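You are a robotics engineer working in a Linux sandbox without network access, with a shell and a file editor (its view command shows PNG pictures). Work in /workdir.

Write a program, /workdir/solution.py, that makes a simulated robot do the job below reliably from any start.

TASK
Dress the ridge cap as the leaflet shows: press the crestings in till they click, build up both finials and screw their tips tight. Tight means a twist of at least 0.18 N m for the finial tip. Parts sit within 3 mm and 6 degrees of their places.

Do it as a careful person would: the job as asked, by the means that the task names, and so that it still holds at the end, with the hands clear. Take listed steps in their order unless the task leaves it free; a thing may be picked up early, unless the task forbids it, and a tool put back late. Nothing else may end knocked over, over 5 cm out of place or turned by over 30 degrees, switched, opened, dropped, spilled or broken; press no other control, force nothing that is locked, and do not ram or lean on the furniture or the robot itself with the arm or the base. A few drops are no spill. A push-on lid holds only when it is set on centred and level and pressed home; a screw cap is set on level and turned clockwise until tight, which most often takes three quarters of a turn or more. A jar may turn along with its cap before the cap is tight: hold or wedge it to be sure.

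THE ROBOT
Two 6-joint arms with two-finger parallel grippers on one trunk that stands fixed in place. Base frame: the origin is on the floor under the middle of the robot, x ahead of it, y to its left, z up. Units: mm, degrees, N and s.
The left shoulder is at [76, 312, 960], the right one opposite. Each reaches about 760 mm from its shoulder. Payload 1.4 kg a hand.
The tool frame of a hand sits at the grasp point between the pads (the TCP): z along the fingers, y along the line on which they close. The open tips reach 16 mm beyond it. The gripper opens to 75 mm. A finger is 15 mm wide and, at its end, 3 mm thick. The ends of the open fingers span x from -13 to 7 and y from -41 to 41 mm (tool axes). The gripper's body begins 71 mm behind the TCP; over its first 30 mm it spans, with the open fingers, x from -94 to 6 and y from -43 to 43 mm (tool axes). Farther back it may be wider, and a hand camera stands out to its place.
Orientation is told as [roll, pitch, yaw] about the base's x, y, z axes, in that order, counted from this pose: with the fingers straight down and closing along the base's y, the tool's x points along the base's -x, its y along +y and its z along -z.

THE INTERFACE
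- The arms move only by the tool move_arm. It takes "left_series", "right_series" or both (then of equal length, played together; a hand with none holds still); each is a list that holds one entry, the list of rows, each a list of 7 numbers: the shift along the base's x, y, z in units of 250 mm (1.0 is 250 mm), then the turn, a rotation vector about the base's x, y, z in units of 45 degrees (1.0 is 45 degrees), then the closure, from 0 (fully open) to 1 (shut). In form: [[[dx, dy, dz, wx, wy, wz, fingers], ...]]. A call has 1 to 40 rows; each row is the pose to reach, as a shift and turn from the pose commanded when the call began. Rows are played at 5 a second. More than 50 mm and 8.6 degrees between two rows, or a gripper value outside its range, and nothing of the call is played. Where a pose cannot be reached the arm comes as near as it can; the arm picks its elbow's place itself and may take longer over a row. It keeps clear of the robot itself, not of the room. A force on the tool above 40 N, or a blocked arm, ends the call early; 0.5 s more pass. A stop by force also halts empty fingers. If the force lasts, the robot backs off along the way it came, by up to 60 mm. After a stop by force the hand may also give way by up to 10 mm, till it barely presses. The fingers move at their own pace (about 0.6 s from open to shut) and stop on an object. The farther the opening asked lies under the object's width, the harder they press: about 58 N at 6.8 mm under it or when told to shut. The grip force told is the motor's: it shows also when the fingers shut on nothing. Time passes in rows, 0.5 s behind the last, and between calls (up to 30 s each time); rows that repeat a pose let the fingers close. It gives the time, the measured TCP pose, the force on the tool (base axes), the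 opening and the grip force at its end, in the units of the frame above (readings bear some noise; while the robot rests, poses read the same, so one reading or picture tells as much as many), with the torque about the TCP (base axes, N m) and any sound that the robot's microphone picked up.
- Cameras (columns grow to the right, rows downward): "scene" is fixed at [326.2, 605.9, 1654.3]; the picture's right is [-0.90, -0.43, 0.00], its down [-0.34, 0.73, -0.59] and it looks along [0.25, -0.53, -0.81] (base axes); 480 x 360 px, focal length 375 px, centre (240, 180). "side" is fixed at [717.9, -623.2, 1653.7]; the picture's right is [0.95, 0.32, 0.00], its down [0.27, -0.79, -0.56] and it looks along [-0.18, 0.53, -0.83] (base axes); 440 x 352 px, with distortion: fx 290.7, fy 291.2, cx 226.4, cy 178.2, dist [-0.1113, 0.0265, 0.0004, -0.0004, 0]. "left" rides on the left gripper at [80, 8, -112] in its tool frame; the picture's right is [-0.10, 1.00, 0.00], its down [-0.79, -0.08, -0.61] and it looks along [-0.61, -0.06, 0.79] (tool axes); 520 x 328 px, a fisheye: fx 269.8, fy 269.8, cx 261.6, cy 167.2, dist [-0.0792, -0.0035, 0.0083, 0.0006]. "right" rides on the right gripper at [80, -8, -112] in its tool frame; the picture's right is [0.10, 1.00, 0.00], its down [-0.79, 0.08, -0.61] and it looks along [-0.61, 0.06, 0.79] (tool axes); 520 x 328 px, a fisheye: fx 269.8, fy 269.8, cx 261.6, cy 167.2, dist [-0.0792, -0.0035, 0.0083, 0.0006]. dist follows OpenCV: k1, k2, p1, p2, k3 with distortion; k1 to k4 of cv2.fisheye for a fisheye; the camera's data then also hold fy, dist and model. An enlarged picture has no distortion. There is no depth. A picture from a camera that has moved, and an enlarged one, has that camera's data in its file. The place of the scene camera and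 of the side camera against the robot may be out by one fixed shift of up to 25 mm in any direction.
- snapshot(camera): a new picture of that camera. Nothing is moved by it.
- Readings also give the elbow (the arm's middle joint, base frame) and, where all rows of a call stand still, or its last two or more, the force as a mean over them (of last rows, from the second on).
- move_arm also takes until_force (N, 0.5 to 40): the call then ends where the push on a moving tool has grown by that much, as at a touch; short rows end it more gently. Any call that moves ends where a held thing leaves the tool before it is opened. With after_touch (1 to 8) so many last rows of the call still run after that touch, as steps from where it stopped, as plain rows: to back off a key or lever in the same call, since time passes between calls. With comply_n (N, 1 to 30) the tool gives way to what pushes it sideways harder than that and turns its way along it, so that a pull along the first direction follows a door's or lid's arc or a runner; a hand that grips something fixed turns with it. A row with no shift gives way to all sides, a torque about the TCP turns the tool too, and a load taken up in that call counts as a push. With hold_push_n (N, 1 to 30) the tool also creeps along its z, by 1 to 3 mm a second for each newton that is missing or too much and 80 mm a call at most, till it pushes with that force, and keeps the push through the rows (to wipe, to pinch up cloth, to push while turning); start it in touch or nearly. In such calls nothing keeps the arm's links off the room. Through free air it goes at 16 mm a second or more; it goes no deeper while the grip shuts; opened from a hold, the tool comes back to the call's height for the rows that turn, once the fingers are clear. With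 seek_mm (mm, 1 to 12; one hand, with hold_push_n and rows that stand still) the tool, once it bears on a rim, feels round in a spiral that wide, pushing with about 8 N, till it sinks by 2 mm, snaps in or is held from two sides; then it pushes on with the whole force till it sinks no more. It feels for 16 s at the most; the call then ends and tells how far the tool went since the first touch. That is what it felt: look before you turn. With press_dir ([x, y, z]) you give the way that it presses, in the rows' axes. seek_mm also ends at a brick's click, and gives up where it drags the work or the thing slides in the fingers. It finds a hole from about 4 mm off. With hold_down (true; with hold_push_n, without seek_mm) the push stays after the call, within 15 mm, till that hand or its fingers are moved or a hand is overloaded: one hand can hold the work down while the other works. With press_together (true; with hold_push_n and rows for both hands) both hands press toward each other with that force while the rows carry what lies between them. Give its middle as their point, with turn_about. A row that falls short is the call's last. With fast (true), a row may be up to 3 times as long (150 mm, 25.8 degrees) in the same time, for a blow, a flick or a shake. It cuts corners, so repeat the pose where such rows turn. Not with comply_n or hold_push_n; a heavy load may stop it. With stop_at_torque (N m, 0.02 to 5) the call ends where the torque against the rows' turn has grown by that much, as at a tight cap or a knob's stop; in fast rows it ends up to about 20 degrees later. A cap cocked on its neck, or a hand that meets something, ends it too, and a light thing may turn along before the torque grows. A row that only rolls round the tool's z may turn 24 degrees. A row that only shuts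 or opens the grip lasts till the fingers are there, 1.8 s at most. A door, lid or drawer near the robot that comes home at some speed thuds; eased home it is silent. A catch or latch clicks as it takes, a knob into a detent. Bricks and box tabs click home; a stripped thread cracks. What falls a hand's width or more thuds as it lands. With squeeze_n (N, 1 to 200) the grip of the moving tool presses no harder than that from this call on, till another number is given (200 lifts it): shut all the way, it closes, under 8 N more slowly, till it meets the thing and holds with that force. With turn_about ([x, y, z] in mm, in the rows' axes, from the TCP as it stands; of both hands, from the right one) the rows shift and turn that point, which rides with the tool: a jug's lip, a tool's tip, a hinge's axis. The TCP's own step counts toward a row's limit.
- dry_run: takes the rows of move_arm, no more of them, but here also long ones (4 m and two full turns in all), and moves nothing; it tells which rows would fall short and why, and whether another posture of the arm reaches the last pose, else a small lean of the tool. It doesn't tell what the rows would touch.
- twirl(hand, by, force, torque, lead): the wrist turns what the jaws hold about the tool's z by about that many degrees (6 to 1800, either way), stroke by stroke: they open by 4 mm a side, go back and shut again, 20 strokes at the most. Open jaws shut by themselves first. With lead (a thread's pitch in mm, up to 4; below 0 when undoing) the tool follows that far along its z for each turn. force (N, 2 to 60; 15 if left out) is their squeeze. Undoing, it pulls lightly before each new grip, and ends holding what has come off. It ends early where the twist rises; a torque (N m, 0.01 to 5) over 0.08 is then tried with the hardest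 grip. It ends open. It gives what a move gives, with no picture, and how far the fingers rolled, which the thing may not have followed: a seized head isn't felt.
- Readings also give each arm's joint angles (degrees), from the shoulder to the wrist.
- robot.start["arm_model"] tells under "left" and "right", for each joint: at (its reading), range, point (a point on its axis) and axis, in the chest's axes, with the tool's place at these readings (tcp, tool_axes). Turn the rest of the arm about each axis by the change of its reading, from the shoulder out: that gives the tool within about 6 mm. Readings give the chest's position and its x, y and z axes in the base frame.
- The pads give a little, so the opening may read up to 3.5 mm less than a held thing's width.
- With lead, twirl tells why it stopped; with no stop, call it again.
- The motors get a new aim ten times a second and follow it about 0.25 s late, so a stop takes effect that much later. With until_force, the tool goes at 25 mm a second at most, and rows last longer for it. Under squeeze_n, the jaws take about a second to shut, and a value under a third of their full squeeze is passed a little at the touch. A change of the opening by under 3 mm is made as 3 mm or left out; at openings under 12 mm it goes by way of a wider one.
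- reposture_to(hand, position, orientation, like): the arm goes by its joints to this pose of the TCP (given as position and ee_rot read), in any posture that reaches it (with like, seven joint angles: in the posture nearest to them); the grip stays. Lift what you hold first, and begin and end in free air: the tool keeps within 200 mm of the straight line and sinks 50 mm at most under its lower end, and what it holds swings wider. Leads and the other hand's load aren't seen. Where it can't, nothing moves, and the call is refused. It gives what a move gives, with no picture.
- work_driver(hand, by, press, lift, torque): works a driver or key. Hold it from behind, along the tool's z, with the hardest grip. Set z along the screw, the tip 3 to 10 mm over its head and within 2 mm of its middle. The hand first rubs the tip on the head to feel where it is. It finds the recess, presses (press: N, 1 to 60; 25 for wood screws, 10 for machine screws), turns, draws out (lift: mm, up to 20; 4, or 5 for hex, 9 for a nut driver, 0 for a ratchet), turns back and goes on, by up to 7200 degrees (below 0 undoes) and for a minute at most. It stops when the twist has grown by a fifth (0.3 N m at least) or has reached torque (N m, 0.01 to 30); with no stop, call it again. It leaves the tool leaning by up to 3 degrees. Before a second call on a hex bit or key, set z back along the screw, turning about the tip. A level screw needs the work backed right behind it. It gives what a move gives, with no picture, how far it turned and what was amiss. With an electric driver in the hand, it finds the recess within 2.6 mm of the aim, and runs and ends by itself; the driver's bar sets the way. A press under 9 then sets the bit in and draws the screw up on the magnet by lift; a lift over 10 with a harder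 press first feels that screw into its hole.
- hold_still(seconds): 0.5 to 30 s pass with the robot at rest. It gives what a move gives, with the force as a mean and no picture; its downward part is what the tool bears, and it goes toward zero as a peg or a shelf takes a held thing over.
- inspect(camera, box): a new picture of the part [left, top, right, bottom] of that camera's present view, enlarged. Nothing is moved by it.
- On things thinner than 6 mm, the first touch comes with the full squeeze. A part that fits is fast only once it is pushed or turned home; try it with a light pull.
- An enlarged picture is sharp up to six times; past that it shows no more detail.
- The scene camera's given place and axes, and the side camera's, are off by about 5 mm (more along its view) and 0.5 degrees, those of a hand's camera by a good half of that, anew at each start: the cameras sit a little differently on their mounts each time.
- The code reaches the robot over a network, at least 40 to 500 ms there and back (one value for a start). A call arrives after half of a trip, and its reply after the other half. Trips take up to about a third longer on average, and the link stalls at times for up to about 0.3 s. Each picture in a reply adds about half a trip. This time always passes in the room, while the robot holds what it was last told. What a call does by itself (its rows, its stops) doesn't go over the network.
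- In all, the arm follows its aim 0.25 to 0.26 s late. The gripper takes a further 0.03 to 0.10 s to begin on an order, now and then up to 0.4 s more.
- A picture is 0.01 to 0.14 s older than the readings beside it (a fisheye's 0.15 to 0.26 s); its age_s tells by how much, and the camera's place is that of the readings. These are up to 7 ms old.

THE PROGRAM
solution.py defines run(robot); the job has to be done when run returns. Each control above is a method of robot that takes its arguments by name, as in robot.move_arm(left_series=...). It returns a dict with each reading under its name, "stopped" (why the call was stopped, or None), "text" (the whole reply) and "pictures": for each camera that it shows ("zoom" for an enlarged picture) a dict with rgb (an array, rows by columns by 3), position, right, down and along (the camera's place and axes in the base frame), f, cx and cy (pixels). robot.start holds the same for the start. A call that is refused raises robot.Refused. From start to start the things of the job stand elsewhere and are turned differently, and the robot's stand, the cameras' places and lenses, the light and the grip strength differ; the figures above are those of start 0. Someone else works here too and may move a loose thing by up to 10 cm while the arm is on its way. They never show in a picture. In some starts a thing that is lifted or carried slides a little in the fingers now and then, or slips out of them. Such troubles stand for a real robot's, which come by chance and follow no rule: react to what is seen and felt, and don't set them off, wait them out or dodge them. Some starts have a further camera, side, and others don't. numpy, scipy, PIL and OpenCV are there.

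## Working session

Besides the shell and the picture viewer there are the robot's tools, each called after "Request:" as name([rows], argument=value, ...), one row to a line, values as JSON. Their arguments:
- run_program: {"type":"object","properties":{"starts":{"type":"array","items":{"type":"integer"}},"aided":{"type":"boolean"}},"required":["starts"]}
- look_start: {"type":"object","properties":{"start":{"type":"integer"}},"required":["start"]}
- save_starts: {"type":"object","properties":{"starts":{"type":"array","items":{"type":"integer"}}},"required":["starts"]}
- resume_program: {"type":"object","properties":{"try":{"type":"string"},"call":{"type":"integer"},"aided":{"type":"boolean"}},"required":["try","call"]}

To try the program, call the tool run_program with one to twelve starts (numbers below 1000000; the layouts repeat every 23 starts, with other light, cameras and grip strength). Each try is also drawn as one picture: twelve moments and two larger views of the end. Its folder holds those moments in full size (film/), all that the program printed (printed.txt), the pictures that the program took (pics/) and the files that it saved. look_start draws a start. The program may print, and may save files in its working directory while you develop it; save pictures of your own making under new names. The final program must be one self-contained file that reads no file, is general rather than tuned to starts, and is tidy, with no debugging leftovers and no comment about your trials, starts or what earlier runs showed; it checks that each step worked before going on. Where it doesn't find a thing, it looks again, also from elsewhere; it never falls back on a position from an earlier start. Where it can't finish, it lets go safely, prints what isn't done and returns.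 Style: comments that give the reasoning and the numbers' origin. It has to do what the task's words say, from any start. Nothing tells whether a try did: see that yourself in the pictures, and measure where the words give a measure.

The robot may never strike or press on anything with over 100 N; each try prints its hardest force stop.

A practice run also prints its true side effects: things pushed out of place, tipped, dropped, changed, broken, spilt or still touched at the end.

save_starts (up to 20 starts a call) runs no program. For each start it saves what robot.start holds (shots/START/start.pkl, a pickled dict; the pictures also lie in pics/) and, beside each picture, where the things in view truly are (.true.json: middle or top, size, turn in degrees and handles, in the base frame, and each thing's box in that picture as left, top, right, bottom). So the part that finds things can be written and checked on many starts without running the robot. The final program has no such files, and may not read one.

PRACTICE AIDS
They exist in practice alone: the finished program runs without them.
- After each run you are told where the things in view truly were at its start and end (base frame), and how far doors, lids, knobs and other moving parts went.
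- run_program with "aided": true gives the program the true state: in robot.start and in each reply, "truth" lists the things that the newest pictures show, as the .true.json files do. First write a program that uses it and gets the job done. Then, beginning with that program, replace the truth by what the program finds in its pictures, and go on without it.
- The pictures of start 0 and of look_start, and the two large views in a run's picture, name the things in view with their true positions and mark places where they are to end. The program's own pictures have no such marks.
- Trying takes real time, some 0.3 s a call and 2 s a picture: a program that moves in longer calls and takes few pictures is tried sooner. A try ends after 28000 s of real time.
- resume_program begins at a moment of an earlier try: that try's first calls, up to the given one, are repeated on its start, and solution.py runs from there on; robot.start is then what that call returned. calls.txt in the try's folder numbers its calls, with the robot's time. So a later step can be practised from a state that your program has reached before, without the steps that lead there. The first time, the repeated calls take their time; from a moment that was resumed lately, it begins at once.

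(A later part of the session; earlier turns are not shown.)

Request:
run_program(starts=[7,23,24,25,26,27,29,30,31,32,33,34], aided=true)

```text
start 7: the program ran to its end; ended at 1710 s after 1243 calls; force stops 0; side effects: none; picture: runs/043_start7/film.png
truly, at the start (base frame, mm): end hood middle [758.0, 357.0, 767.0], turned 107.0 degrees; weather washer middle [477.0, 251.0, 744.0], turned 68.0 degrees; finial pedestal middle [564.0, 263.0, 758.0], turned 67.0 degrees; finial globe middle [640.0, 278.0, 762.0], turned 74.0 degrees; finial collar middle [501.0, 348.0, 746.0], turned 66.0 degrees; end hood middle [681.0, -483.0, 767.0], turned -98.0 degrees; weather washer middle [537.0, -438.0, 744.0], turned -95.0 degrees; finial pedestal middle [468.0, -448.0, 758.0], turned -91.0 degrees; finial globe middle [630.0, -383.0, 762.0], turned -87.0 degrees; finial collar middle [578.0, -253.0, 746.0], turned -90.0 degrees; lily cresting middle [471.0, 70.0, 793.0], turned -80.0 degrees; clover cresting middle [483.0, -1.0, 783.0], turned -80.0 degrees; ring cresting middle [459.0, 141.0, 774.0], turned -80.0 degrees; finial tip middle [603.0, 425.0, 779.0], turned -103.0 degrees; lily cresting middle [512.0, -233.0, 793.0], turned -93.0 degrees; clover cresting middle [520.0, -89.0, 783.0], turned -93.0 degrees
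truly, at the end (base frame, mm): end hood middle [671.0, 143.0, 775.0], turned 88.0 degrees; weather washer middle [670.0, 128.0, 806.0], turned 75.0 degrees; finial pedestal middle [670.0, 128.0, 828.0], turned 47.0 degrees; finial globe middle [670.0, 128.0, 868.0], turned 53.0 degrees; finial collar middle [670.0, 126.0, 896.0], turned 143.0 degrees; end hood middle [670.0, -244.0, 775.0], turned -90.0 degrees; finial pedestal middle [670.0, -229.0, 828.0], turned -59.0 degrees; finial globe middle [669.0, -229.0, 868.0], turned -83.0 degrees; finial collar middle [669.0, -230.0, 896.0], turned 96.0 degrees; lily cresting middle [670.0, -26.0, 825.0], turned -90.0 degrees; clover cresting middle [670.0, 24.0, 816.0], turned -90.0 degrees; ring cresting middle [671.0, 74.0, 806.0], turned -90.0 degrees; finial tip middle [671.0, 127.0, 941.0], turned -138.0 degrees; lily cresting middle [670.0, -76.0, 825.0], turned -90.0 degrees; clover cresting middle [670.0, -126.0, 816.0], turned -91.0 degrees; ring cresting middle [669.0, -176.0, 806.0], turned -91.0 degrees
Trying again: the globe isn't in the hand.
The ridge cap is dressed and both tips are tight.

start 23: the program ran to its end; ended at 1637 s after 1246 calls; force stops 0; side effects: none; picture: runs/043_start23/film.png
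truly, at the start (base frame, mm): end hood middle [773.0, 346.0, 767.0], turned 68.0 degrees; weather washer middle [454.0, 254.0, 744.0], turned 76.0 degrees; finial pedestal middle [571.0, 234.0, 758.0], turned 84.0 degrees; finial globe middle [560.0, 321.0, 762.0], turned 56.0 degrees; finial collar middle [453.0, 319.0, 746.0], turned 77.0 degrees; end hood middle [676.0, -369.0, 767.0], turned -94.0 degrees; weather washer middle [650.0, -468.0, 744.0], turned -98.0 degrees; finial pedestal middle [459.0, -441.0, 758.0], turned -117.0 degrees; finial globe middle [574.0, -339.0, 762.0], turned -76.0 degrees; finial collar middle [495.0, -323.0, 746.0], turned -77.0 degrees; lily cresting middle [527.0, 68.0, 793.0], turned -97.0 degrees; clover cresting middle [518.0, -4.0, 783.0], turned -97.0 degrees; ring cresting middle [536.0, 139.0, 774.0], turned -97.0 degrees; finial tip middle [538.0, 441.0, 779.0], turned -117.0 degrees; lily cresting middle [514.0, -238.0, 793.0], turned -99.0 degrees; clover cresting middle [537.0, -96.0, 783.0], turned -99.0 degrees
truly, at the end (base frame, mm): end hood middle [670.0, 143.0, 775.0], turned 90.0 degrees; weather washer middle [671.0, 127.0, 806.0], turned 77.0 degrees; finial pedestal middle [670.0, 128.0, 828.0], turned 71.0 degrees; finial globe middle [670.0, 128.0, 868.0], turned 41.0 degrees; finial collar middle [670.0, 127.0, 896.0], turned 103.0 degrees; end hood middle [670.0, -243.0, 775.0], turned -90.0 degrees; weather washer middle [668.0, -228.0, 806.0], turned -76.0 degrees; finial pedestal middle [668.0, -228.0, 828.0], turned -86.0 degrees; finial globe middle [668.0, -228.0, 868.0], turned -62.0 degrees; finial collar middle [669.0, -229.0, 896.0], turned -48.0 degrees; lily cresting middle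 [670.0, -25.0, 825.0], turned -91.0 degrees; clover cresting middle [670.0, 25.0, 816.0], turned -90.0 degrees; ring cresting middle [670.0, 75.0, 806.0], turned -89.0 degrees; finial tip middle [671.0, 128.0, 941.0], turned -160.0 degrees; lily cresting middle [670.0, -75.0, 825.0], turned -91.0 degrees; clover cresting middle [670.0, -125.0, 816.0], turned -91.0 degrees
The ridge cap is dressed and both tips are tight.

start 24: the program ran to its end; ended at 2024 s after 1345 calls; force stops 0; side effects: none; picture: runs/043_start24/film.png
truly, at the start (base frame, mm): end hood middle [737.0, 316.0, 767.0], turned 76.0 degrees; weather washer middle [450.0, 264.0, 744.0], turned 91.0 degrees; finial pedestal middle [573.0, 277.0, 758.0], turned 98.0 degrees; finial globe middle [581.0, 378.0, 762.0], turned 124.0 degrees; finial collar middle [500.0, 338.0, 746.0], turned 74.0 degrees; end hood middle [685.0, -429.0, 767.0], turned -64.0 degrees; weather washer middle [550.0, -428.0, 744.0], turned -87.0 degrees; finial pedestal middle [478.0, -451.0, 758.0], turned -119.0 degrees; finial globe middle [558.0, -327.0, 762.0], turned -85.0 degrees; finial collar middle [436.0, -308.0, 746.0], turned -92.0 degrees; lily cresting middle [548.0, 81.0, 793.0], turned -99.0 degrees; clover cresting middle [536.0, 10.0, 783.0], turned -99.0 degrees; ring cresting middle [559.0, 152.0, 774.0], turned -99.0 degrees; finial tip middle [612.0, 449.0, 779.0], turned -66.0 degrees; lily cresting middle [558.0, -231.0, 793.0], turned -70.0 degrees; clover cresting middle [509.0, -96.0, 783.0], turned -70.0 degrees
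truly, at the end (base frame, mm): end hood middle [672.0, 143.0, 775.0], turned 89.0 degrees; weather washer middle [670.0, 128.0, 806.0], turned 93.0 degrees; finial pedestal middle [671.0, 127.0, 828.0], turned 79.0 degrees; finial globe middle [671.0, 128.0, 868.0], turned 92.0 degrees; finial collar middle [670.0, 127.0, 896.0], turned 86.0 degrees; end hood middle [671.0, -244.0, 775.0], turned -89.0 degrees; weather washer middle [671.0, -229.0, 806.0], turned -90.0 degrees; finial pedestal middle [671.0, -228.0, 828.0], turned -90.0 degrees; finial globe middle [670.0, -229.0, 868.0], turned -58.0 degrees; finial collar middle [670.0, -229.0, 896.0], turned -79.0 degrees; lily cresting middle [670.0, -26.0, 825.0], turned -90.0 degrees; clover cresting middle [670.0, 24.0, 816.0], turned -90.0 degrees; ring cresting middle [670.0, 74.0, 806.0], turned -89.0 degrees; finial tip middle [670.0, 127.0, 941.0], turned -98.0 degrees; lily cresting middle [670.0, -76.0, 825.0], turned -90.0 degrees; clover cresting middle [670.0, -126.0, 816.0], turned -90.0 degrees
Trying again: the collar isn't where it was.
The ridge cap is dressed and both tips are tight.

start 25: the program ran to its end; ended at 567 s after 497 calls; force stops 4, the hardest at 40 N; side effects: ridge lily0 is still touched; ridge lily0 does not stay where it was left; picture: runs/043_start25/film.png
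truly, at the start (base frame, mm): end hood middle [765.0, 297.0, 767.0], turned 54.0 degrees; weather washer middle [451.0, 246.0, 744.0], turned 113.0 degrees; finial pedestal middle [561.0, 126.0, 758.0], turned 119.0 degrees; finial globe middle [551.0, 353.0, 762.0], turned 84.0 degrees; finial collar middle [547.0, 289.0, 746.0], turned 82.0 degrees; end hood middle [749.0, -373.0, 767.0], turned -84.0 degrees; weather washer middle [611.0, -492.0, 744.0], turned -118.0 degrees; finial pedestal middle [504.0, -464.0, 758.0], turned -99.0 degrees; finial globe middle [552.0, -339.0, 762.0], turned -103.0 degrees; finial collar middle [459.0, -333.0, 746.0], turned -73.0 degrees; lily cresting middle [477.0, 85.0, 793.0], turned -87.0 degrees; clover cresting middle [480.0, 13.0, 783.0], turned -87.0 degrees; ring cresting middle [473.0, 157.0, 774.0], turned -87.0 degrees; finial tip middle [486.0, 364.0, 779.0], turned -66.0 degrees; lily cresting middle [494.0, -249.0, 793.0], turned -101.0 degrees; clover cresting middle [522.0, -108.0, 783.0], turned -101.0 degrees
truly, at the end (base frame, mm): end hood middle [765.0, 297.0, 767.0], turned 54.0 degrees; weather washer middle [451.0, 246.0, 744.0], turned 113.0 degrees; finial pedestal middle [561.0, 126.0, 758.0], turned 119.0 degrees; finial globe middle [551.0, 353.0, 762.0], turned 84.0 degrees; finial collar middle [547.0, 289.0, 746.0], turned 82.0 degrees; end hood middle [749.0, -373.0, 767.0], turned -84.0 degrees; weather washer middle [611.0, -492.0, 744.0], turned -118.0 degrees; finial pedestal middle [504.0, -464.0, 758.0], turned -99.0 degrees; finial globe middle [552.0, -339.0, 762.0], turned -103.0 degrees; finial collar middle [459.0, -333.0, 746.0], turned -73.0 degrees; lily cresting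 middle [634.0, -34.0, 843.0], turned -88.0 degrees; clover cresting middle [480.0, 13.0, 783.0], turned -87.0 degrees; ring cresting middle [473.0, 157.0, 774.0], turned -87.0 degrees; finial tip middle [486.0, 364.0, 779.0], turned -66.0 degrees; lily cresting middle [485.0, -269.0, 793.0], turned -89.0 degrees; clover cresting middle [481.0, -125.0, 783.0], turned -89.0 degrees
Trying again: the lily isn't where it was.
Trying again: the lily doesn't click.
Trying again: the lily doesn't click.
Trying again: the lily doesn't click.
Trying again: the lily doesn't click.
Stopped: the lily doesn't click. Not fitted: lily, lily, clover, clover, ring, ring, hood, hood, washer, washer, pedestal, pedestal, globe, globe, collar, collar, tip, tip.

start 26: the program ran to its end; ended at 1701 s after 1332 calls; force stops 0; side effects: none; picture: runs/043_start26/film.png
truly, at the start (base frame, mm): end hood middle [737.0, 342.0, 767.0], turned 80.0 degrees; weather washer middle [461.0, 220.0, 744.0], turned 59.0 degrees; finial pedestal middle [554.0, 237.0, 758.0], turned 75.0 degrees; finial globe middle [553.0, 310.0, 762.0], turned 92.0 degrees; finial collar middle [476.0, 289.0, 746.0], turned 75.0 degrees; end hood middle [741.0, -367.0, 767.0], turned -87.0 degrees; weather washer middle [545.0, -469.0, 744.0], turned -85.0 degrees; finial pedestal middle [462.0, -432.0, 758.0], turned -73.0 degrees; finial globe middle [562.0, -301.0, 762.0], turned -99.0 degrees; finial collar middle [549.0, -373.0, 746.0], turned -101.0 degrees; lily cresting middle [495.0, 66.0, 793.0], turned -108.0 degrees; clover cresting middle [472.0, -2.0, 783.0], turned -108.0 degrees; ring cresting middle [517.0, 134.0, 774.0], turned -108.0 degrees; finial tip middle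 [565.0, 456.0, 779.0], turned -96.0 degrees; lily cresting middle [479.0, -242.0, 793.0], turned -96.0 degrees; clover cresting middle [493.0, -99.0, 783.0], turned -96.0 degrees
truly, at the end (base frame, mm): end hood middle [671.0, 143.0, 775.0], turned 90.0 degrees; weather washer middle [670.0, 128.0, 806.0], turned 67.0 degrees; finial pedestal middle [671.0, 128.0, 828.0], turned 64.0 degrees; finial globe middle [670.0, 128.0, 868.0], turned 81.0 degrees; finial collar middle [670.0, 126.0, 896.0], turned 112.0 degrees; end hood middle [669.0, -243.0, 775.0], turned -90.0 degrees; weather washer middle [669.0, -228.0, 806.0], turned -65.0 degrees; finial pedestal middle [669.0, -228.0, 828.0], turned -43.0 degrees; finial globe middle [669.0, -228.0, 868.0], turned -85.0 degrees; finial collar middle [668.0, -229.0, 896.0], turned -64.0 degrees; lily cresting middle [670.0, -26.0, 825.0], turned -90.0 degrees; clover cresting middle [670.0, 24.0, 816.0], turned -90.0 degrees; ring cresting middle [670.0, 74.0, 806.0], turned -90.0 degrees; finial tip middle [670.0, 127.0, 941.0], turned -139.0 degrees; lily cresting middle [670.0, -76.0, 825.0], turned -91.0 degrees; clover cresting middle [670.0, -126.0, 816.0], turned -91.0 degrees
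The ridge cap is dressed and both tips are tight.

start 27: the program ran to its end; ended at 2163 s after 1467 calls; force stops 1, the hardest at 40 N; side effects: none; picture: runs/043_start27/film.png
truly, at the start (base frame, mm): end hood middle [792.0, 262.0, 767.0], turned 76.0 degrees; weather washer middle [474.0, 231.0, 744.0], turned 71.0 degrees; finial pedestal middle [576.0, 282.0, 758.0], turned 81.0 degrees; finial globe middle [639.0, 364.0, 762.0], turned 103.0 degrees; finial collar middle [459.0, 306.0, 746.0], turned 58.0 degrees; end hood middle [811.0, -459.0, 767.0], turned -58.0 degrees; weather washer middle [555.0, -495.0, 744.0], turned -68.0 degrees; finial pedestal middle [460.0, -403.0, 758.0], turned -82.0 degrees; finial globe middle [635.0, -377.0, 762.0], turned -66.0 degrees; finial collar middle [509.0, -331.0, 746.0], turned -54.0 degrees; lily cresting middle [479.0, 89.0, 793.0], turned -70.0 degrees; clover cresting middle [504.0, 22.0, 783.0], turned -70.0 degrees; ring cresting middle [455.0, 157.0, 774.0], turned -70.0 degrees; finial tip middle [560.0, 399.0, 779.0], turned -99.0 degrees; lily cresting middle [504.0, -229.0, 793.0], turned -80.0 degrees; clover cresting middle [478.0, -87.0, 783.0], turned -80.0 degrees
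truly, at the end (base frame, mm): end hood middle [670.0, 143.0, 775.0], turned 90.0 degrees; weather washer middle [669.0, 128.0, 806.0], turned 80.0 degrees; finial pedestal middle [670.0, 127.0, 828.0], turned 47.0 degrees; finial globe middle [669.0, 128.0, 868.0], turned 52.0 degrees; finial collar middle [670.0, 127.0, 896.0], turned 85.0 degrees; end hood middle [669.0, -243.0, 775.0], turned -89.0 degrees; weather washer middle [669.0, -228.0, 806.0], turned -47.0 degrees; finial pedestal middle [669.0, -228.0, 828.0], turned -59.0 degrees; finial globe middle [669.0, -228.0, 868.0], turned -55.0 degrees; finial collar middle [668.0, -229.0, 896.0], turned -26.0 degrees; lily cresting middle [670.0, -26.0, 825.0], turned -91.0 degrees; clover cresting middle [670.0, 24.0, 816.0], turned -90.0 degrees; ring cresting middle [670.0, 74.0, 806.0], turned -89.0 degrees; finial tip middle [670.0, 127.0, 941.0], turned -134.0 degrees; lily cresting middle [670.0, -76.0, 825.0], turned -90.0 degrees; clover cresting middle [670.0, -126.0, 816.0], turned -90.0 degrees
The ridge cap is dressed and both tips are tight.

start 29: the program ran to its end; ended at 2118 s after 1369 calls; force stops 0; side effects: none; picture: runs/043_start29/film.png
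truly, at the start (base frame, mm): end hood middle [773.0, 342.0, 767.0], turned 60.0 degrees; weather washer middle [604.0, 322.0, 744.0], turned 106.0 degrees; finial pedestal middle [591.0, 224.0, 758.0], turned 90.0 degrees; finial globe middle [627.0, 390.0, 762.0], turned 97.0 degrees; finial collar middle [486.0, 279.0, 746.0], turned 87.0 degrees; end hood middle [745.0, -371.0, 767.0], turned -98.0 degrees; weather washer middle [621.0, -406.0, 744.0], turned -112.0 degrees; finial pedestal middle [480.0, -432.0, 758.0], turned -61.0 degrees; finial globe middle [552.0, -291.0, 762.0], turned -75.0 degrees; finial collar middle [558.0, -360.0, 746.0], turned -68.0 degrees; lily cresting middle [510.0, 83.0, 793.0], turned -82.0 degrees; clover cresting middle [520.0, 12.0, 783.0], turned -82.0 degrees; ring cresting middle [501.0, 155.0, 774.0], turned -82.0 degrees; finial tip middle [548.0, 445.0, 779.0], turned -114.0 degrees; lily cresting middle [466.0, -219.0, 793.0], turned -85.0 degrees; clover cresting middle [453.0, -75.0, 783.0], turned -85.0 degrees
truly, at the end (base frame, mm): end hood middle [670.0, 142.0, 775.0], turned 90.0 degrees; weather washer middle [670.0, 128.0, 806.0], turned 97.0 degrees; finial pedestal middle [671.0, 128.0, 828.0], turned 81.0 degrees; finial globe middle [670.0, 127.0, 868.0], turned 57.0 degrees; finial collar middle [669.0, 127.0, 896.0], turned 128.0 degrees; end hood middle [671.0, -243.0, 775.0], turned -89.0 degrees; weather washer middle [671.0, -228.0, 806.0], turned -76.0 degrees; finial pedestal middle [671.0, -228.0, 828.0], turned -31.0 degrees; finial globe middle [670.0, -229.0, 868.0], turned -42.0 degrees; finial collar middle [671.0, -228.0, 896.0], turned 38.0 degrees; lily cresting middle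 [670.0, -26.0, 825.0], turned -90.0 degrees; clover cresting middle [670.0, 24.0, 816.0], turned -90.0 degrees; ring cresting middle [670.0, 74.0, 806.0], turned -89.0 degrees; finial tip middle [670.0, 127.0, 941.0], turned -164.0 degrees; lily cresting middle [670.0, -76.0, 825.0], turned -90.0 degrees; clover cresting middle [670.0, -126.0, 816.0], turned -90.0 degrees
Trying again: the washer isn't in the hand.
Trying again: the globe isn't where it was.
The ridge cap is dressed and both tips are tight.

start 30: the program ran to its end; ended at 1899 s after 1226 calls; force stops 0; side effects: none; picture: runs/043_start30/film.png
truly, at the start (base frame, mm): end hood middle [758.0, 357.0, 767.0], turned 107.0 degrees; weather washer middle [477.0, 251.0, 744.0], turned 68.0 degrees; finial pedestal middle [564.0, 263.0, 758.0], turned 67.0 degrees; finial globe middle [640.0, 278.0, 762.0], turned 74.0 degrees; finial collar middle [501.0, 348.0, 746.0], turned 66.0 degrees; end hood middle [681.0, -483.0, 767.0], turned -98.0 degrees; weather washer middle [537.0, -438.0, 744.0], turned -95.0 degrees; finial pedestal middle [468.0, -448.0, 758.0], turned -91.0 degrees; finial globe middle [630.0, -383.0, 762.0], turned -87.0 degrees; finial collar middle [578.0, -253.0, 746.0], turned -90.0 degrees; lily cresting middle [471.0, 70.0, 793.0], turned -80.0 degrees; clover cresting middle [483.0, -1.0, 783.0], turned -80.0 degrees; ring cresting middle [459.0, 141.0, 774.0], turned -80.0 degrees; finial tip middle [603.0, 425.0, 779.0], turned -103.0 degrees; lily cresting middle [512.0, -233.0, 793.0], turned -93.0 degrees; clover cresting middle [520.0, -89.0, 783.0], turned -93.0 degrees
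truly, at the end (base frame, mm): end hood middle [671.0, 143.0, 775.0], turned 89.0 degrees; weather washer middle [670.0, 128.0, 806.0], turned 66.0 degrees; finial pedestal middle [670.0, 128.0, 828.0], turned 47.0 degrees; finial globe middle [670.0, 128.0, 868.0], turned 54.0 degrees; finial collar middle [670.0, 127.0, 896.0], turned 111.0 degrees; end hood middle [670.0, -243.0, 775.0], turned -89.0 degrees; weather washer middle [669.0, -229.0, 806.0], turned -53.0 degrees; finial pedestal middle [669.0, -229.0, 828.0], turned -69.0 degrees; finial globe middle [668.0, -228.0, 868.0], turned -85.0 degrees; finial collar middle [668.0, -230.0, 896.0], turned 11.0 degrees; lily cresting middle [670.0, -26.0, 825.0], turned -90.0 degrees; clover cresting middle [670.0, 24.0, 816.0], turned -90.0 degrees; ring cresting middle [670.0, 74.0, 806.0], turned -90.0 degrees; finial tip middle [671.0, 127.0, 941.0], turned -135.0 degrees; lily cresting middle [670.0, -76.0, 825.0], turned -89.0 degrees; clover cresting middle [670.0, -126.0, 816.0], turned -90.0 degrees
The ridge cap is dressed and both tips are tight.

start 31: the program ran to its end; ended at 1856 s after 1372 calls; force stops 0; side effects: none; picture: runs/043_start31/film.png
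truly, at the start (base frame, mm): end hood middle [779.0, 318.0, 767.0], turned 105.0 degrees; weather washer middle [572.0, 230.0, 744.0], turned 119.0 degrees; finial pedestal middle [663.0, 269.0, 758.0], turned 98.0 degrees; finial globe middle [568.0, 382.0, 762.0], turned 112.0 degrees; finial collar middle [473.0, 279.0, 746.0], turned 108.0 degrees; end hood middle [753.0, -444.0, 767.0], turned -86.0 degrees; weather washer middle [561.0, -408.0, 744.0], turned -124.0 degrees; finial pedestal middle [471.0, -407.0, 758.0], turned -86.0 degrees; finial globe middle [539.0, -312.0, 762.0], turned -112.0 degrees; finial collar middle [460.0, -335.0, 746.0], turned -70.0 degrees; lily cresting middle [516.0, 82.0, 793.0], turned -113.0 degrees; clover cresting middle [488.0, 15.0, 783.0], turned -113.0 degrees; ring cresting middle [544.0, 148.0, 774.0], turned -113.0 degrees; finial tip middle [544.0, 303.0, 779.0], turned -125.0 degrees; lily cresting middle [463.0, -192.0, 793.0], turned -123.0 degrees; clover cresting middle [540.0, -70.0, 783.0], turned -123.0 degrees
truly, at the end (base frame, mm): end hood middle [672.0, 143.0, 775.0], turned 89.0 degrees; weather washer middle [671.0, 128.0, 806.0], turned 117.0 degrees; finial pedestal middle [672.0, 128.0, 828.0], turned 55.0 degrees; finial globe middle [672.0, 127.0, 868.0], turned 89.0 degrees; finial collar middle [671.0, 127.0, 896.0], turned 89.0 degrees; end hood middle [669.0, -244.0, 775.0], turned -90.0 degrees; weather washer middle [669.0, -229.0, 806.0], turned -93.0 degrees; finial pedestal middle [669.0, -228.0, 828.0], turned -55.0 degrees; finial globe middle [669.0, -229.0, 868.0], turned -102.0 degrees; finial collar middle [668.0, -229.0, 896.0], turned -14.0 degrees; lily cresting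 middle [670.0, -26.0, 825.0], turned -91.0 degrees; clover cresting middle [670.0, 24.0, 816.0], turned -90.0 degrees; ring cresting middle [670.0, 74.0, 806.0], turned -90.0 degrees; finial tip middle [671.0, 127.0, 941.0], turned -147.0 degrees; lily cresting middle [670.0, -76.0, 825.0], turned -91.0 degrees; clover cresting middle [670.0, -126.0, 816.0], turned -90.0 degrees
Trying again: the hood isn't where it was.
The ridge cap is dressed and both tips are tight.

start 32: the program ran to its end; ended at 1741 s after 1293 calls; force stops 0; side effects: none; picture: runs/043_start32/film.png
truly, at the start (base frame, mm): end hood middle [718.0, 359.0, 767.0], turned 87.0 degrees; weather washer middle [468.0, 210.0, 744.0], turned 58.0 degrees; finial pedestal middle [551.0, 127.0, 758.0], turned 101.0 degrees; finial globe middle [570.0, 368.0, 762.0], turned 111.0 degrees; finial collar middle [527.0, 241.0, 746.0], turned 83.0 degrees; end hood middle [799.0, -425.0, 767.0], turned -110.0 degrees; weather washer middle [618.0, -515.0, 744.0], turned -121.0 degrees; finial pedestal middle [459.0, -445.0, 758.0], turned -93.0 degrees; finial globe middle [558.0, -332.0, 762.0], turned -123.0 degrees; finial collar middle [585.0, -400.0, 746.0], turned -86.0 degrees; lily cresting middle [474.0, 64.0, 793.0], turned -94.0 degrees; clover cresting middle [470.0, -8.0, 783.0], turned -94.0 degrees; ring cresting middle [479.0, 136.0, 774.0], turned -94.0 degrees; finial tip middle [458.0, 376.0, 779.0], turned -88.0 degrees; lily cresting middle [471.0, -228.0, 793.0], turned -115.0 degrees; clover cresting middle [533.0, -98.0, 783.0], turned -115.0 degrees
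truly, at the end (base frame, mm): end hood middle [671.0, 143.0, 775.0], turned 88.0 degrees; weather washer middle [671.0, 127.0, 806.0], turned 57.0 degrees; finial pedestal middle [672.0, 127.0, 828.0], turned 100.0 degrees; finial globe middle [670.0, 128.0, 868.0], turned 74.0 degrees; finial collar middle [670.0, 127.0, 896.0], turned 158.0 degrees; end hood middle [670.0, -243.0, 775.0], turned -90.0 degrees; weather washer middle [670.0, -228.0, 806.0], turned -69.0 degrees; finial pedestal middle [670.0, -228.0, 828.0], turned -62.0 degrees; finial globe middle [670.0, -228.0, 868.0], turned -112.0 degrees; finial collar middle [670.0, -229.0, 896.0], turned -63.0 degrees; lily cresting middle [670.0, -26.0, 825.0], turned -90.0 degrees; clover cresting middle [670.0, 24.0, 816.0], turned -90.0 degrees; ring cresting middle [670.0, 74.0, 806.0], turned -90.0 degrees; finial tip middle [671.0, 127.0, 941.0], turned -119.0 degrees; lily cresting middle [670.0, -76.0, 825.0], turned -89.0 degrees; clover cresting middle [670.0, -126.0, 816.0], turned -90.0 degrees
The ridge cap is dressed and both tips are tight.

start 33: the program ran to its end; ended at 2376 s after 1333 calls; force stops 0; side effects: none; picture: runs/043_start33/film.png
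truly, at the start (base frame, mm): end hood middle [691.0, 341.0, 767.0], turned 102.0 degrees; weather washer middle [561.0, 283.0, 744.0], turned 85.0 degrees; finial pedestal middle [549.0, 198.0, 758.0], turned 94.0 degrees; finial globe middle [701.0, 249.0, 762.0], turned 94.0 degrees; finial collar middle [574.0, 345.0, 746.0], turned 93.0 degrees; end hood middle [676.0, -413.0, 767.0], turned -119.0 degrees; weather washer middle [589.0, -521.0, 744.0], turned -114.0 degrees; finial pedestal middle [455.0, -407.0, 758.0], turned -67.0 degrees; finial globe middle [531.0, -325.0, 762.0], turned -101.0 degrees; finial collar middle [450.0, -263.0, 746.0], turned -72.0 degrees; lily cresting middle [458.0, 60.0, 793.0], turned -93.0 degrees; clover cresting middle [454.0, -12.0, 783.0], turned -93.0 degrees; ring cresting middle [463.0, 132.0, 774.0], turned -93.0 degrees; finial tip middle [445.0, 396.0, 779.0], turned -127.0 degrees; lily cresting middle [543.0, -247.0, 793.0], turned -86.0 degrees; clover cresting middle [533.0, -103.0, 783.0], turned -86.0 degrees
truly, at the end (base frame, mm): end hood middle [669.0, 143.0, 775.0], turned 90.0 degrees; weather washer middle [669.0, 128.0, 806.0], turned 71.0 degrees; finial pedestal middle [669.0, 128.0, 828.0], turned 84.0 degrees; finial globe middle [669.0, 128.0, 868.0], turned 86.0 degrees; finial collar middle [669.0, 127.0, 896.0], turned 118.0 degrees; end hood middle [668.0, -243.0, 775.0], turned -90.0 degrees; weather washer middle [669.0, -228.0, 806.0], turned -74.0 degrees; finial pedestal middle [668.0, -228.0, 828.0], turned -49.0 degrees; finial globe middle [669.0, -228.0, 868.0], turned -118.0 degrees; finial collar middle [669.0, -229.0, 896.0], turned -88.0 degrees; lily cresting middle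 [670.0, -25.0, 825.0], turned -90.0 degrees; clover cresting middle [670.0, 25.0, 816.0], turned -90.0 degrees; ring cresting middle [670.0, 75.0, 806.0], turned -89.0 degrees; finial tip middle [670.0, 128.0, 941.0], turned -171.0 degrees; lily cresting middle [670.0, -75.0, 825.0], turned -90.0 degrees; clover cresting middle [670.0, -125.0, 816.0], turned -90.0 degrees
The ridge cap is dressed and both tips are tight.

start 34: the program ran to its end; ended at 1716 s after 1270 calls; force stops 0; side effects: none; picture: runs/043_start34/film.png
truly, at the start (base frame, mm): end hood middle [764.0, 357.0, 767.0], turned 88.0 degrees; weather washer middle [494.0, 244.0, 744.0], turned 117.0 degrees; finial pedestal middle [629.0, 275.0, 758.0], turned 68.0 degrees; finial globe middle [630.0, 381.0, 762.0], turned 77.0 degrees; finial collar middle [529.0, 359.0, 746.0], turned 112.0 degrees; end hood middle [696.0, -440.0, 767.0], turned -104.0 degrees; weather washer middle [588.0, -407.0, 744.0], turned -129.0 degrees; finial pedestal middle [491.0, -464.0, 758.0], turned -105.0 degrees; finial globe middle [660.0, -345.0, 762.0], turned -91.0 degrees; finial collar middle [544.0, -327.0, 746.0], turned -123.0 degrees; lily cresting middle [480.0, 78.0, 793.0], turned -98.0 degrees; clover cresting middle [470.0, 7.0, 783.0], turned -98.0 degrees; ring cresting middle [490.0, 149.0, 774.0], turned -98.0 degrees; finial tip middle [536.0, 302.0, 779.0], turned -68.0 degrees; lily cresting middle [514.0, -231.0, 793.0], turned -70.0 degrees; clover cresting middle [464.0, -95.0, 783.0], turned -70.0 degrees
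truly, at the end (base frame, mm): end hood middle [670.0, 143.0, 775.0], turned 89.0 degrees; weather washer middle [670.0, 128.0, 806.0], turned 112.0 degrees; finial pedestal middle [670.0, 128.0, 828.0], turned 17.0 degrees; finial globe middle [670.0, 128.0, 868.0], turned 52.0 degrees; finial collar middle [670.0, 127.0, 896.0], turned -103.0 degrees; end hood middle [671.0, -244.0, 775.0], turned -89.0 degrees; weather washer middle [670.0, -228.0, 806.0], turned 171.0 degrees; finial pedestal middle [670.0, -228.0, 828.0], turned -75.0 degrees; finial globe middle [670.0, -229.0, 868.0], turned -76.0 degrees; finial collar middle [670.0, -229.0, 896.0], turned -120.0 degrees; lily cresting middle [670.0, -25.0, 825.0], turned -90.0 degrees; clover cresting middle [670.0, 25.0, 816.0], turned -90.0 degrees; ring cresting middle [671.0, 75.0, 806.0], turned -89.0 degrees; finial tip middle [671.0, 128.0, 941.0], turned -94.0 degrees; lily cresting middle [670.0, -75.0, 825.0], turned -90.0 degrees; clover cresting middle [670.0, -125.0, 816.0], turned -90.0 degrees
The ridge cap is dressed and both tips are tight.
```

```bash
cd /workdir; grep -v "  sync" runs/043_start25/log.txt | sed 's/  */ /g' | awk -F'[][ ]' '$2>=55 && $2<=185' | cut -c1-215 | head -90
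```

```text
[57 121s] fit r [57] d [ 1.59 1.68 -0.56] [0.23 0.04 0.13] ridge:0.42/310 pedestal:0.65/36 globe:0.82/20 clover:0.58/79 collar:0.53/18 ring:0.62/54 washer:0.58/22 tip:0.71/23 ring:0.69/38 clover:0.65/67 lily:0.63/63
[58 125s] ident None [ 661. -354. 765.]
[59 128s] ident None [ 528. -326. 765.]
[60 132s] ident None [ 474. -437. 765.]
[61 135s] ident None [ 494. -247. 765.]
[62 137s] ident None [ 586. -339. 765.]
[63 140s] ident None [ 563. -455. 765.]
[64 144s] ident None [ 432. -313. 765.]
[67 147s] fit r [67] d [-3.21 2.36 -1.2 ] [0.22 0.65 0.3 ] ridge:0.54/208 pedestal:0.61/24 clover:0.25/51 collar:0.60/11 ring:0.33/41 washer:0.45/5 ring:0.65/24 clover:0.54/46 lily:0.63/47
[67 147s] fit r [67] d [0.01 0.17 0.05] [-0.01 -0.01 0.01] clover:0.65/52
[67 147s] fit r [67] d [0.06 0.25 0. ] [-0. -0.01 0.01] ring:0.69/42
[68 151s] ident None [ 689. -366. 765.]
[69 155s] ident None [ 473. -453. 765.]
[70 157s] ident None [ 529. -336. 765.]
[71 160s] ident None [ 597. -354. 765.]
[72 162s] ident None [ 494. -234. 765.]
[73 164s] ident None [ 562. -478. 765.]
[74 166s] ident None [ 433. -331. 765.]
[77 169s] fit r [77] d [-0.57 -0.52 -1.59] [-0.03 0.31 0.06] ridge:0.47/307 clover:0.57/53 ring:0.64/21
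[78 171s] ident None [ 695. -364. 765.]
[79 173s] ident None [ 607. -350. 765.]
[80 175s] SURVEYED missing ['hood', 'washer', 'pedestal', 'globe', 'collar', 'tip', 'lily']
[80 175s] CHECKPOINT survey 80
[84 180s] fit r [84] d [ 1.5 -2.68 1.41] [-0.2 -0.37 -0.35] ridge:0.40/188 pedestal:0.64/40 globe:0.92/20 clover:0.39/82 collar:0.66/19 ring:0.45/15 washer:0.58/10 ring:0.70/38 clover:0.69/70 lily:0.69/64
[84 180s] fit r [84] d [-0.06 -0.2 0.08] [-0.01 0.01 -0.02] clover:0.63/83
[85 182s] ident None [ 697. -346. 765.]
[86 185s] ident None [ 530. -324. 765.]
[87 187s] ident None [ 484. -440. 765.]
[88 188s] ident None [ 607. -348. 765.]
[89 190s] ident None [ 571. -453. 765.]
[90 192s] ident None [ 509. -259. 765.]
[94 195s] fit r [94] d [1.02 0.84 1.16] [ 0.18 -0.21 0.01] ridge:0.40/298 pedestal:0.65/37 globe:0.77/19 clover:0.53/82 collar:0.59/18 ring:0.38/54 washer:0.58/21 tip:0.75/26 ring:0.74/38 clover:0.64/72 lily:0.61/61
[94 195s] fit r [94] d [-0.05 -0.09 0.25] [-0.02 0.01 -0.01] ring:0.71/54
[95 197s] ident None [ 475. -442. 765.]
[96 199s] ident None [ 530. -331. 765.]
[97 201s] ident None [ 650. -358. 765.]
[98 203s] ident None [ 496. -250. 765.]
[99 206s] ident None [ 565. -459. 765.]
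[100 208s] fit r [100] d [-0.06 0.15 0.53] [-0.05 0.02 -0.01] collar:0.57/100
[100 208s] ident ('collar', array([ 443., -326., 740.]), '0.57') [ 433. -317. 765.]
[101 210s] ident None [ 583. -341. 765.]
[105 214s] fit r [105] d [-2.04 1.72 -0.87] [0.06 0.42 0.2 ] ridge:0.54/210 pedestal:0.65/24 clover:0.47/52 collar:0.60/11 ring:0.61/42 washer:0.38/9 ring:0.69/26 clover:0.57/47 lily:0.71/44 collar:0.76/34
[106 216s] ident None [ 691. -367. 765.]
[107 218s] ident None [ 474. -454. 765.]
[108 220s] ident None [ 530. -336. 765.]
[109 221s] ident None [ 564. -479. 765.]
[110 223s] ident None [ 599. -354. 765.]
[111 225s] ident None [ 494. -235. 765.]
[115 229s] fit r [115] d [-0.6 0.25 -0.73] [0.09 0.2 0.02] ridge:0.53/308 clover:0.61/54 ring:0.48/25
[116 231s] ident None [ 697. -364. 765.]
[117 233s] ident None [ 608. -350. 765.]
[123 241s] fit l [123] d [-1.19 -3.88 -1.51] [-0.5 0.28 0.01] ridge:0.61/351 pedestal:0.73/50 globe:0.31/33 clover:0.66/65 collar:0.38/32 ring:0.67/39 tip:0.45/25 clover:0.61/66 lily:0.37/30
[123 241s] fit l [123] d [-0.06 -0.13 0. ] [ 0. -0. -0.] globe:0.87/33
[123 241s] fit l [123] d [-0.03 -0.08 -0.02] [-0. 0. -0.] collar:0.70/31
[123 241s] fit l [123] d [-0.08 -0.17 -0.06] [-0. -0.01 0. ] tip:0.82/29
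[123 241s] fit l [123] d [-0.06 -0.02 -0.02] [-0. -0.01 0. ] lily:0.77/33
[124 243s] ident None [715. 288. 765.]
[125 244s] ident None [ 475. -248. 765.]
[129 250s] fit l [129] d [-0.44 -2.68 0.89] [-0.58 -0.11 -0.05] ridge:0.58/298 pedestal:0.71/44 globe:0.89/29 clover:0.67/62 collar:0.72/26 ring:0.73/38 washer:0.27/35 tip:0.81/36 ring:0.41/56 clover:0.64/68 lily:0.
[129 250s] fit l [129] d [-0.04 -0.12 0. ] [ 0. -0. -0.] washer:0.85/35
[129 250s] fit l [129] d [-0.04 -0.06 -0.09] [-0.01 -0.02 0. ] ring:0.77/56
[130 252s] ident None [758. 268. 765.]
[131 254s] ident None [ 474. -244. 765.]
[132 256s] ident None [399. 527. 765.]
[136 261s] fit l [136] d [1.45 4.58 0.26] [ 0.85 -0.37 -0.06] ridge:0.51/223 pedestal:0.74/38 globe:0.48/32 clover:0.69/45 collar:0.67/27 ring:0.77/24 washer:0.42/32 tip:0.14/39 ring:0.70/43 clover:0.61/46 lily:0.64
[136 261s] fit l [136] d [ 0.04 0.03 -0.03] [-0. 0. 0.] washer:0.78/32
[136 261s] fit l [136] d [-0.03 0.1 -0.01] [ 0. -0.01 0. ] tip:0.74/38
[137 263s] ident None [721. 297. 765.]
[141 269s] fit l [141] d [ 0.36 0.81 -0.69] [ 0.34 0. -0.27] ridge:0.65/216 pedestal:0.75/45 globe:0.52/9
[142 272s] ident None [725. 297. 765.]
[143 274s] ident None [785. 197. 765.]
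[149 282s] fit r [149] d [0.47 0.01 0.35] [ 0.04 -0.13 -0.31] ridge:0.52/336 pedestal:0.68/31 globe:0.64/16 clover:0.51/58 collar:0.58/14 ring:0.67/44 washer:0.59/16 tip:0.60/18 ring:0.75/24 clover:0.46/50 lily:0.65
[150 284s] ident None [ 696. -364. 765.]
[151 286s] ident None [ 606. -352. 765.]
[152 289s] ident None [ 499. -218. 765.]
[156 294s] fit r [156] d [-1.69 -0.01 -2.05] [-0.04 0.57 0.24] ridge:0.45/114
[157 297s] ident None [ 694. -371. 765.]
[158 299s] ident None [ 572. -483. 765.]
[159 301s] ident None [ 608. -355. 765.]
[160 303s] ident None [ 548. -338. 765.]
[166 310s] fit l [166] d [-0.34 1.22 -0.84] [0.19 0.11 0.07] ridge:0.54/283 pedestal:0.77/46 globe:0.73/16 clover:0.67/45 collar:0.74/21 ring:0.83/25 ring:0.66/42 clover:0.62/52 lily:0.69/64 collar:0.45/14
[167 312s] ident None [728. 295. 765.]
[171 316s] fit l [171] d [0.93 3.1 0.89] [ 0.46 -0.31 0.35] ridge:0.85/12 globe:0.53/18
[172 318s] ident None [725. 298. 765.]
[174 321s] PLAN lily right 0.82 lean 55.0 [469.9 83.04 759.88] bearing 1
[178 328s] fit r [178] d [ 5.21 -4.37 8.47] [-0.01 -0.8 -0.61] ridge:0.61/168 pedestal:0.82/38 globe:0.73/33 clover:0.34/122 collar:0.75/32 washer:0.86/14 tip:0.77/20 ring:0.31/73 clover:0.17/101 lily:0.37/123
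[178 328s] fit r [178] d [ 0.04 -0.05 0.07] [-0.02 0.01 -0. ] clover:0.59/125
[178 328s] fit r [178] d [ 0.09 -0.09 0.07] [-0.01 0.01 -0. ] clover:0.61/92
[179 330s] fit r [179] d [-0.08 -0.03 0.1 ] [0.01 0.01 0.01] ridge:0.52/168 pedestal:0.58/96 ring:0.10/66 clover:0.32/59 lily:0.19/289
[179 330s] sight lily 0.37
```

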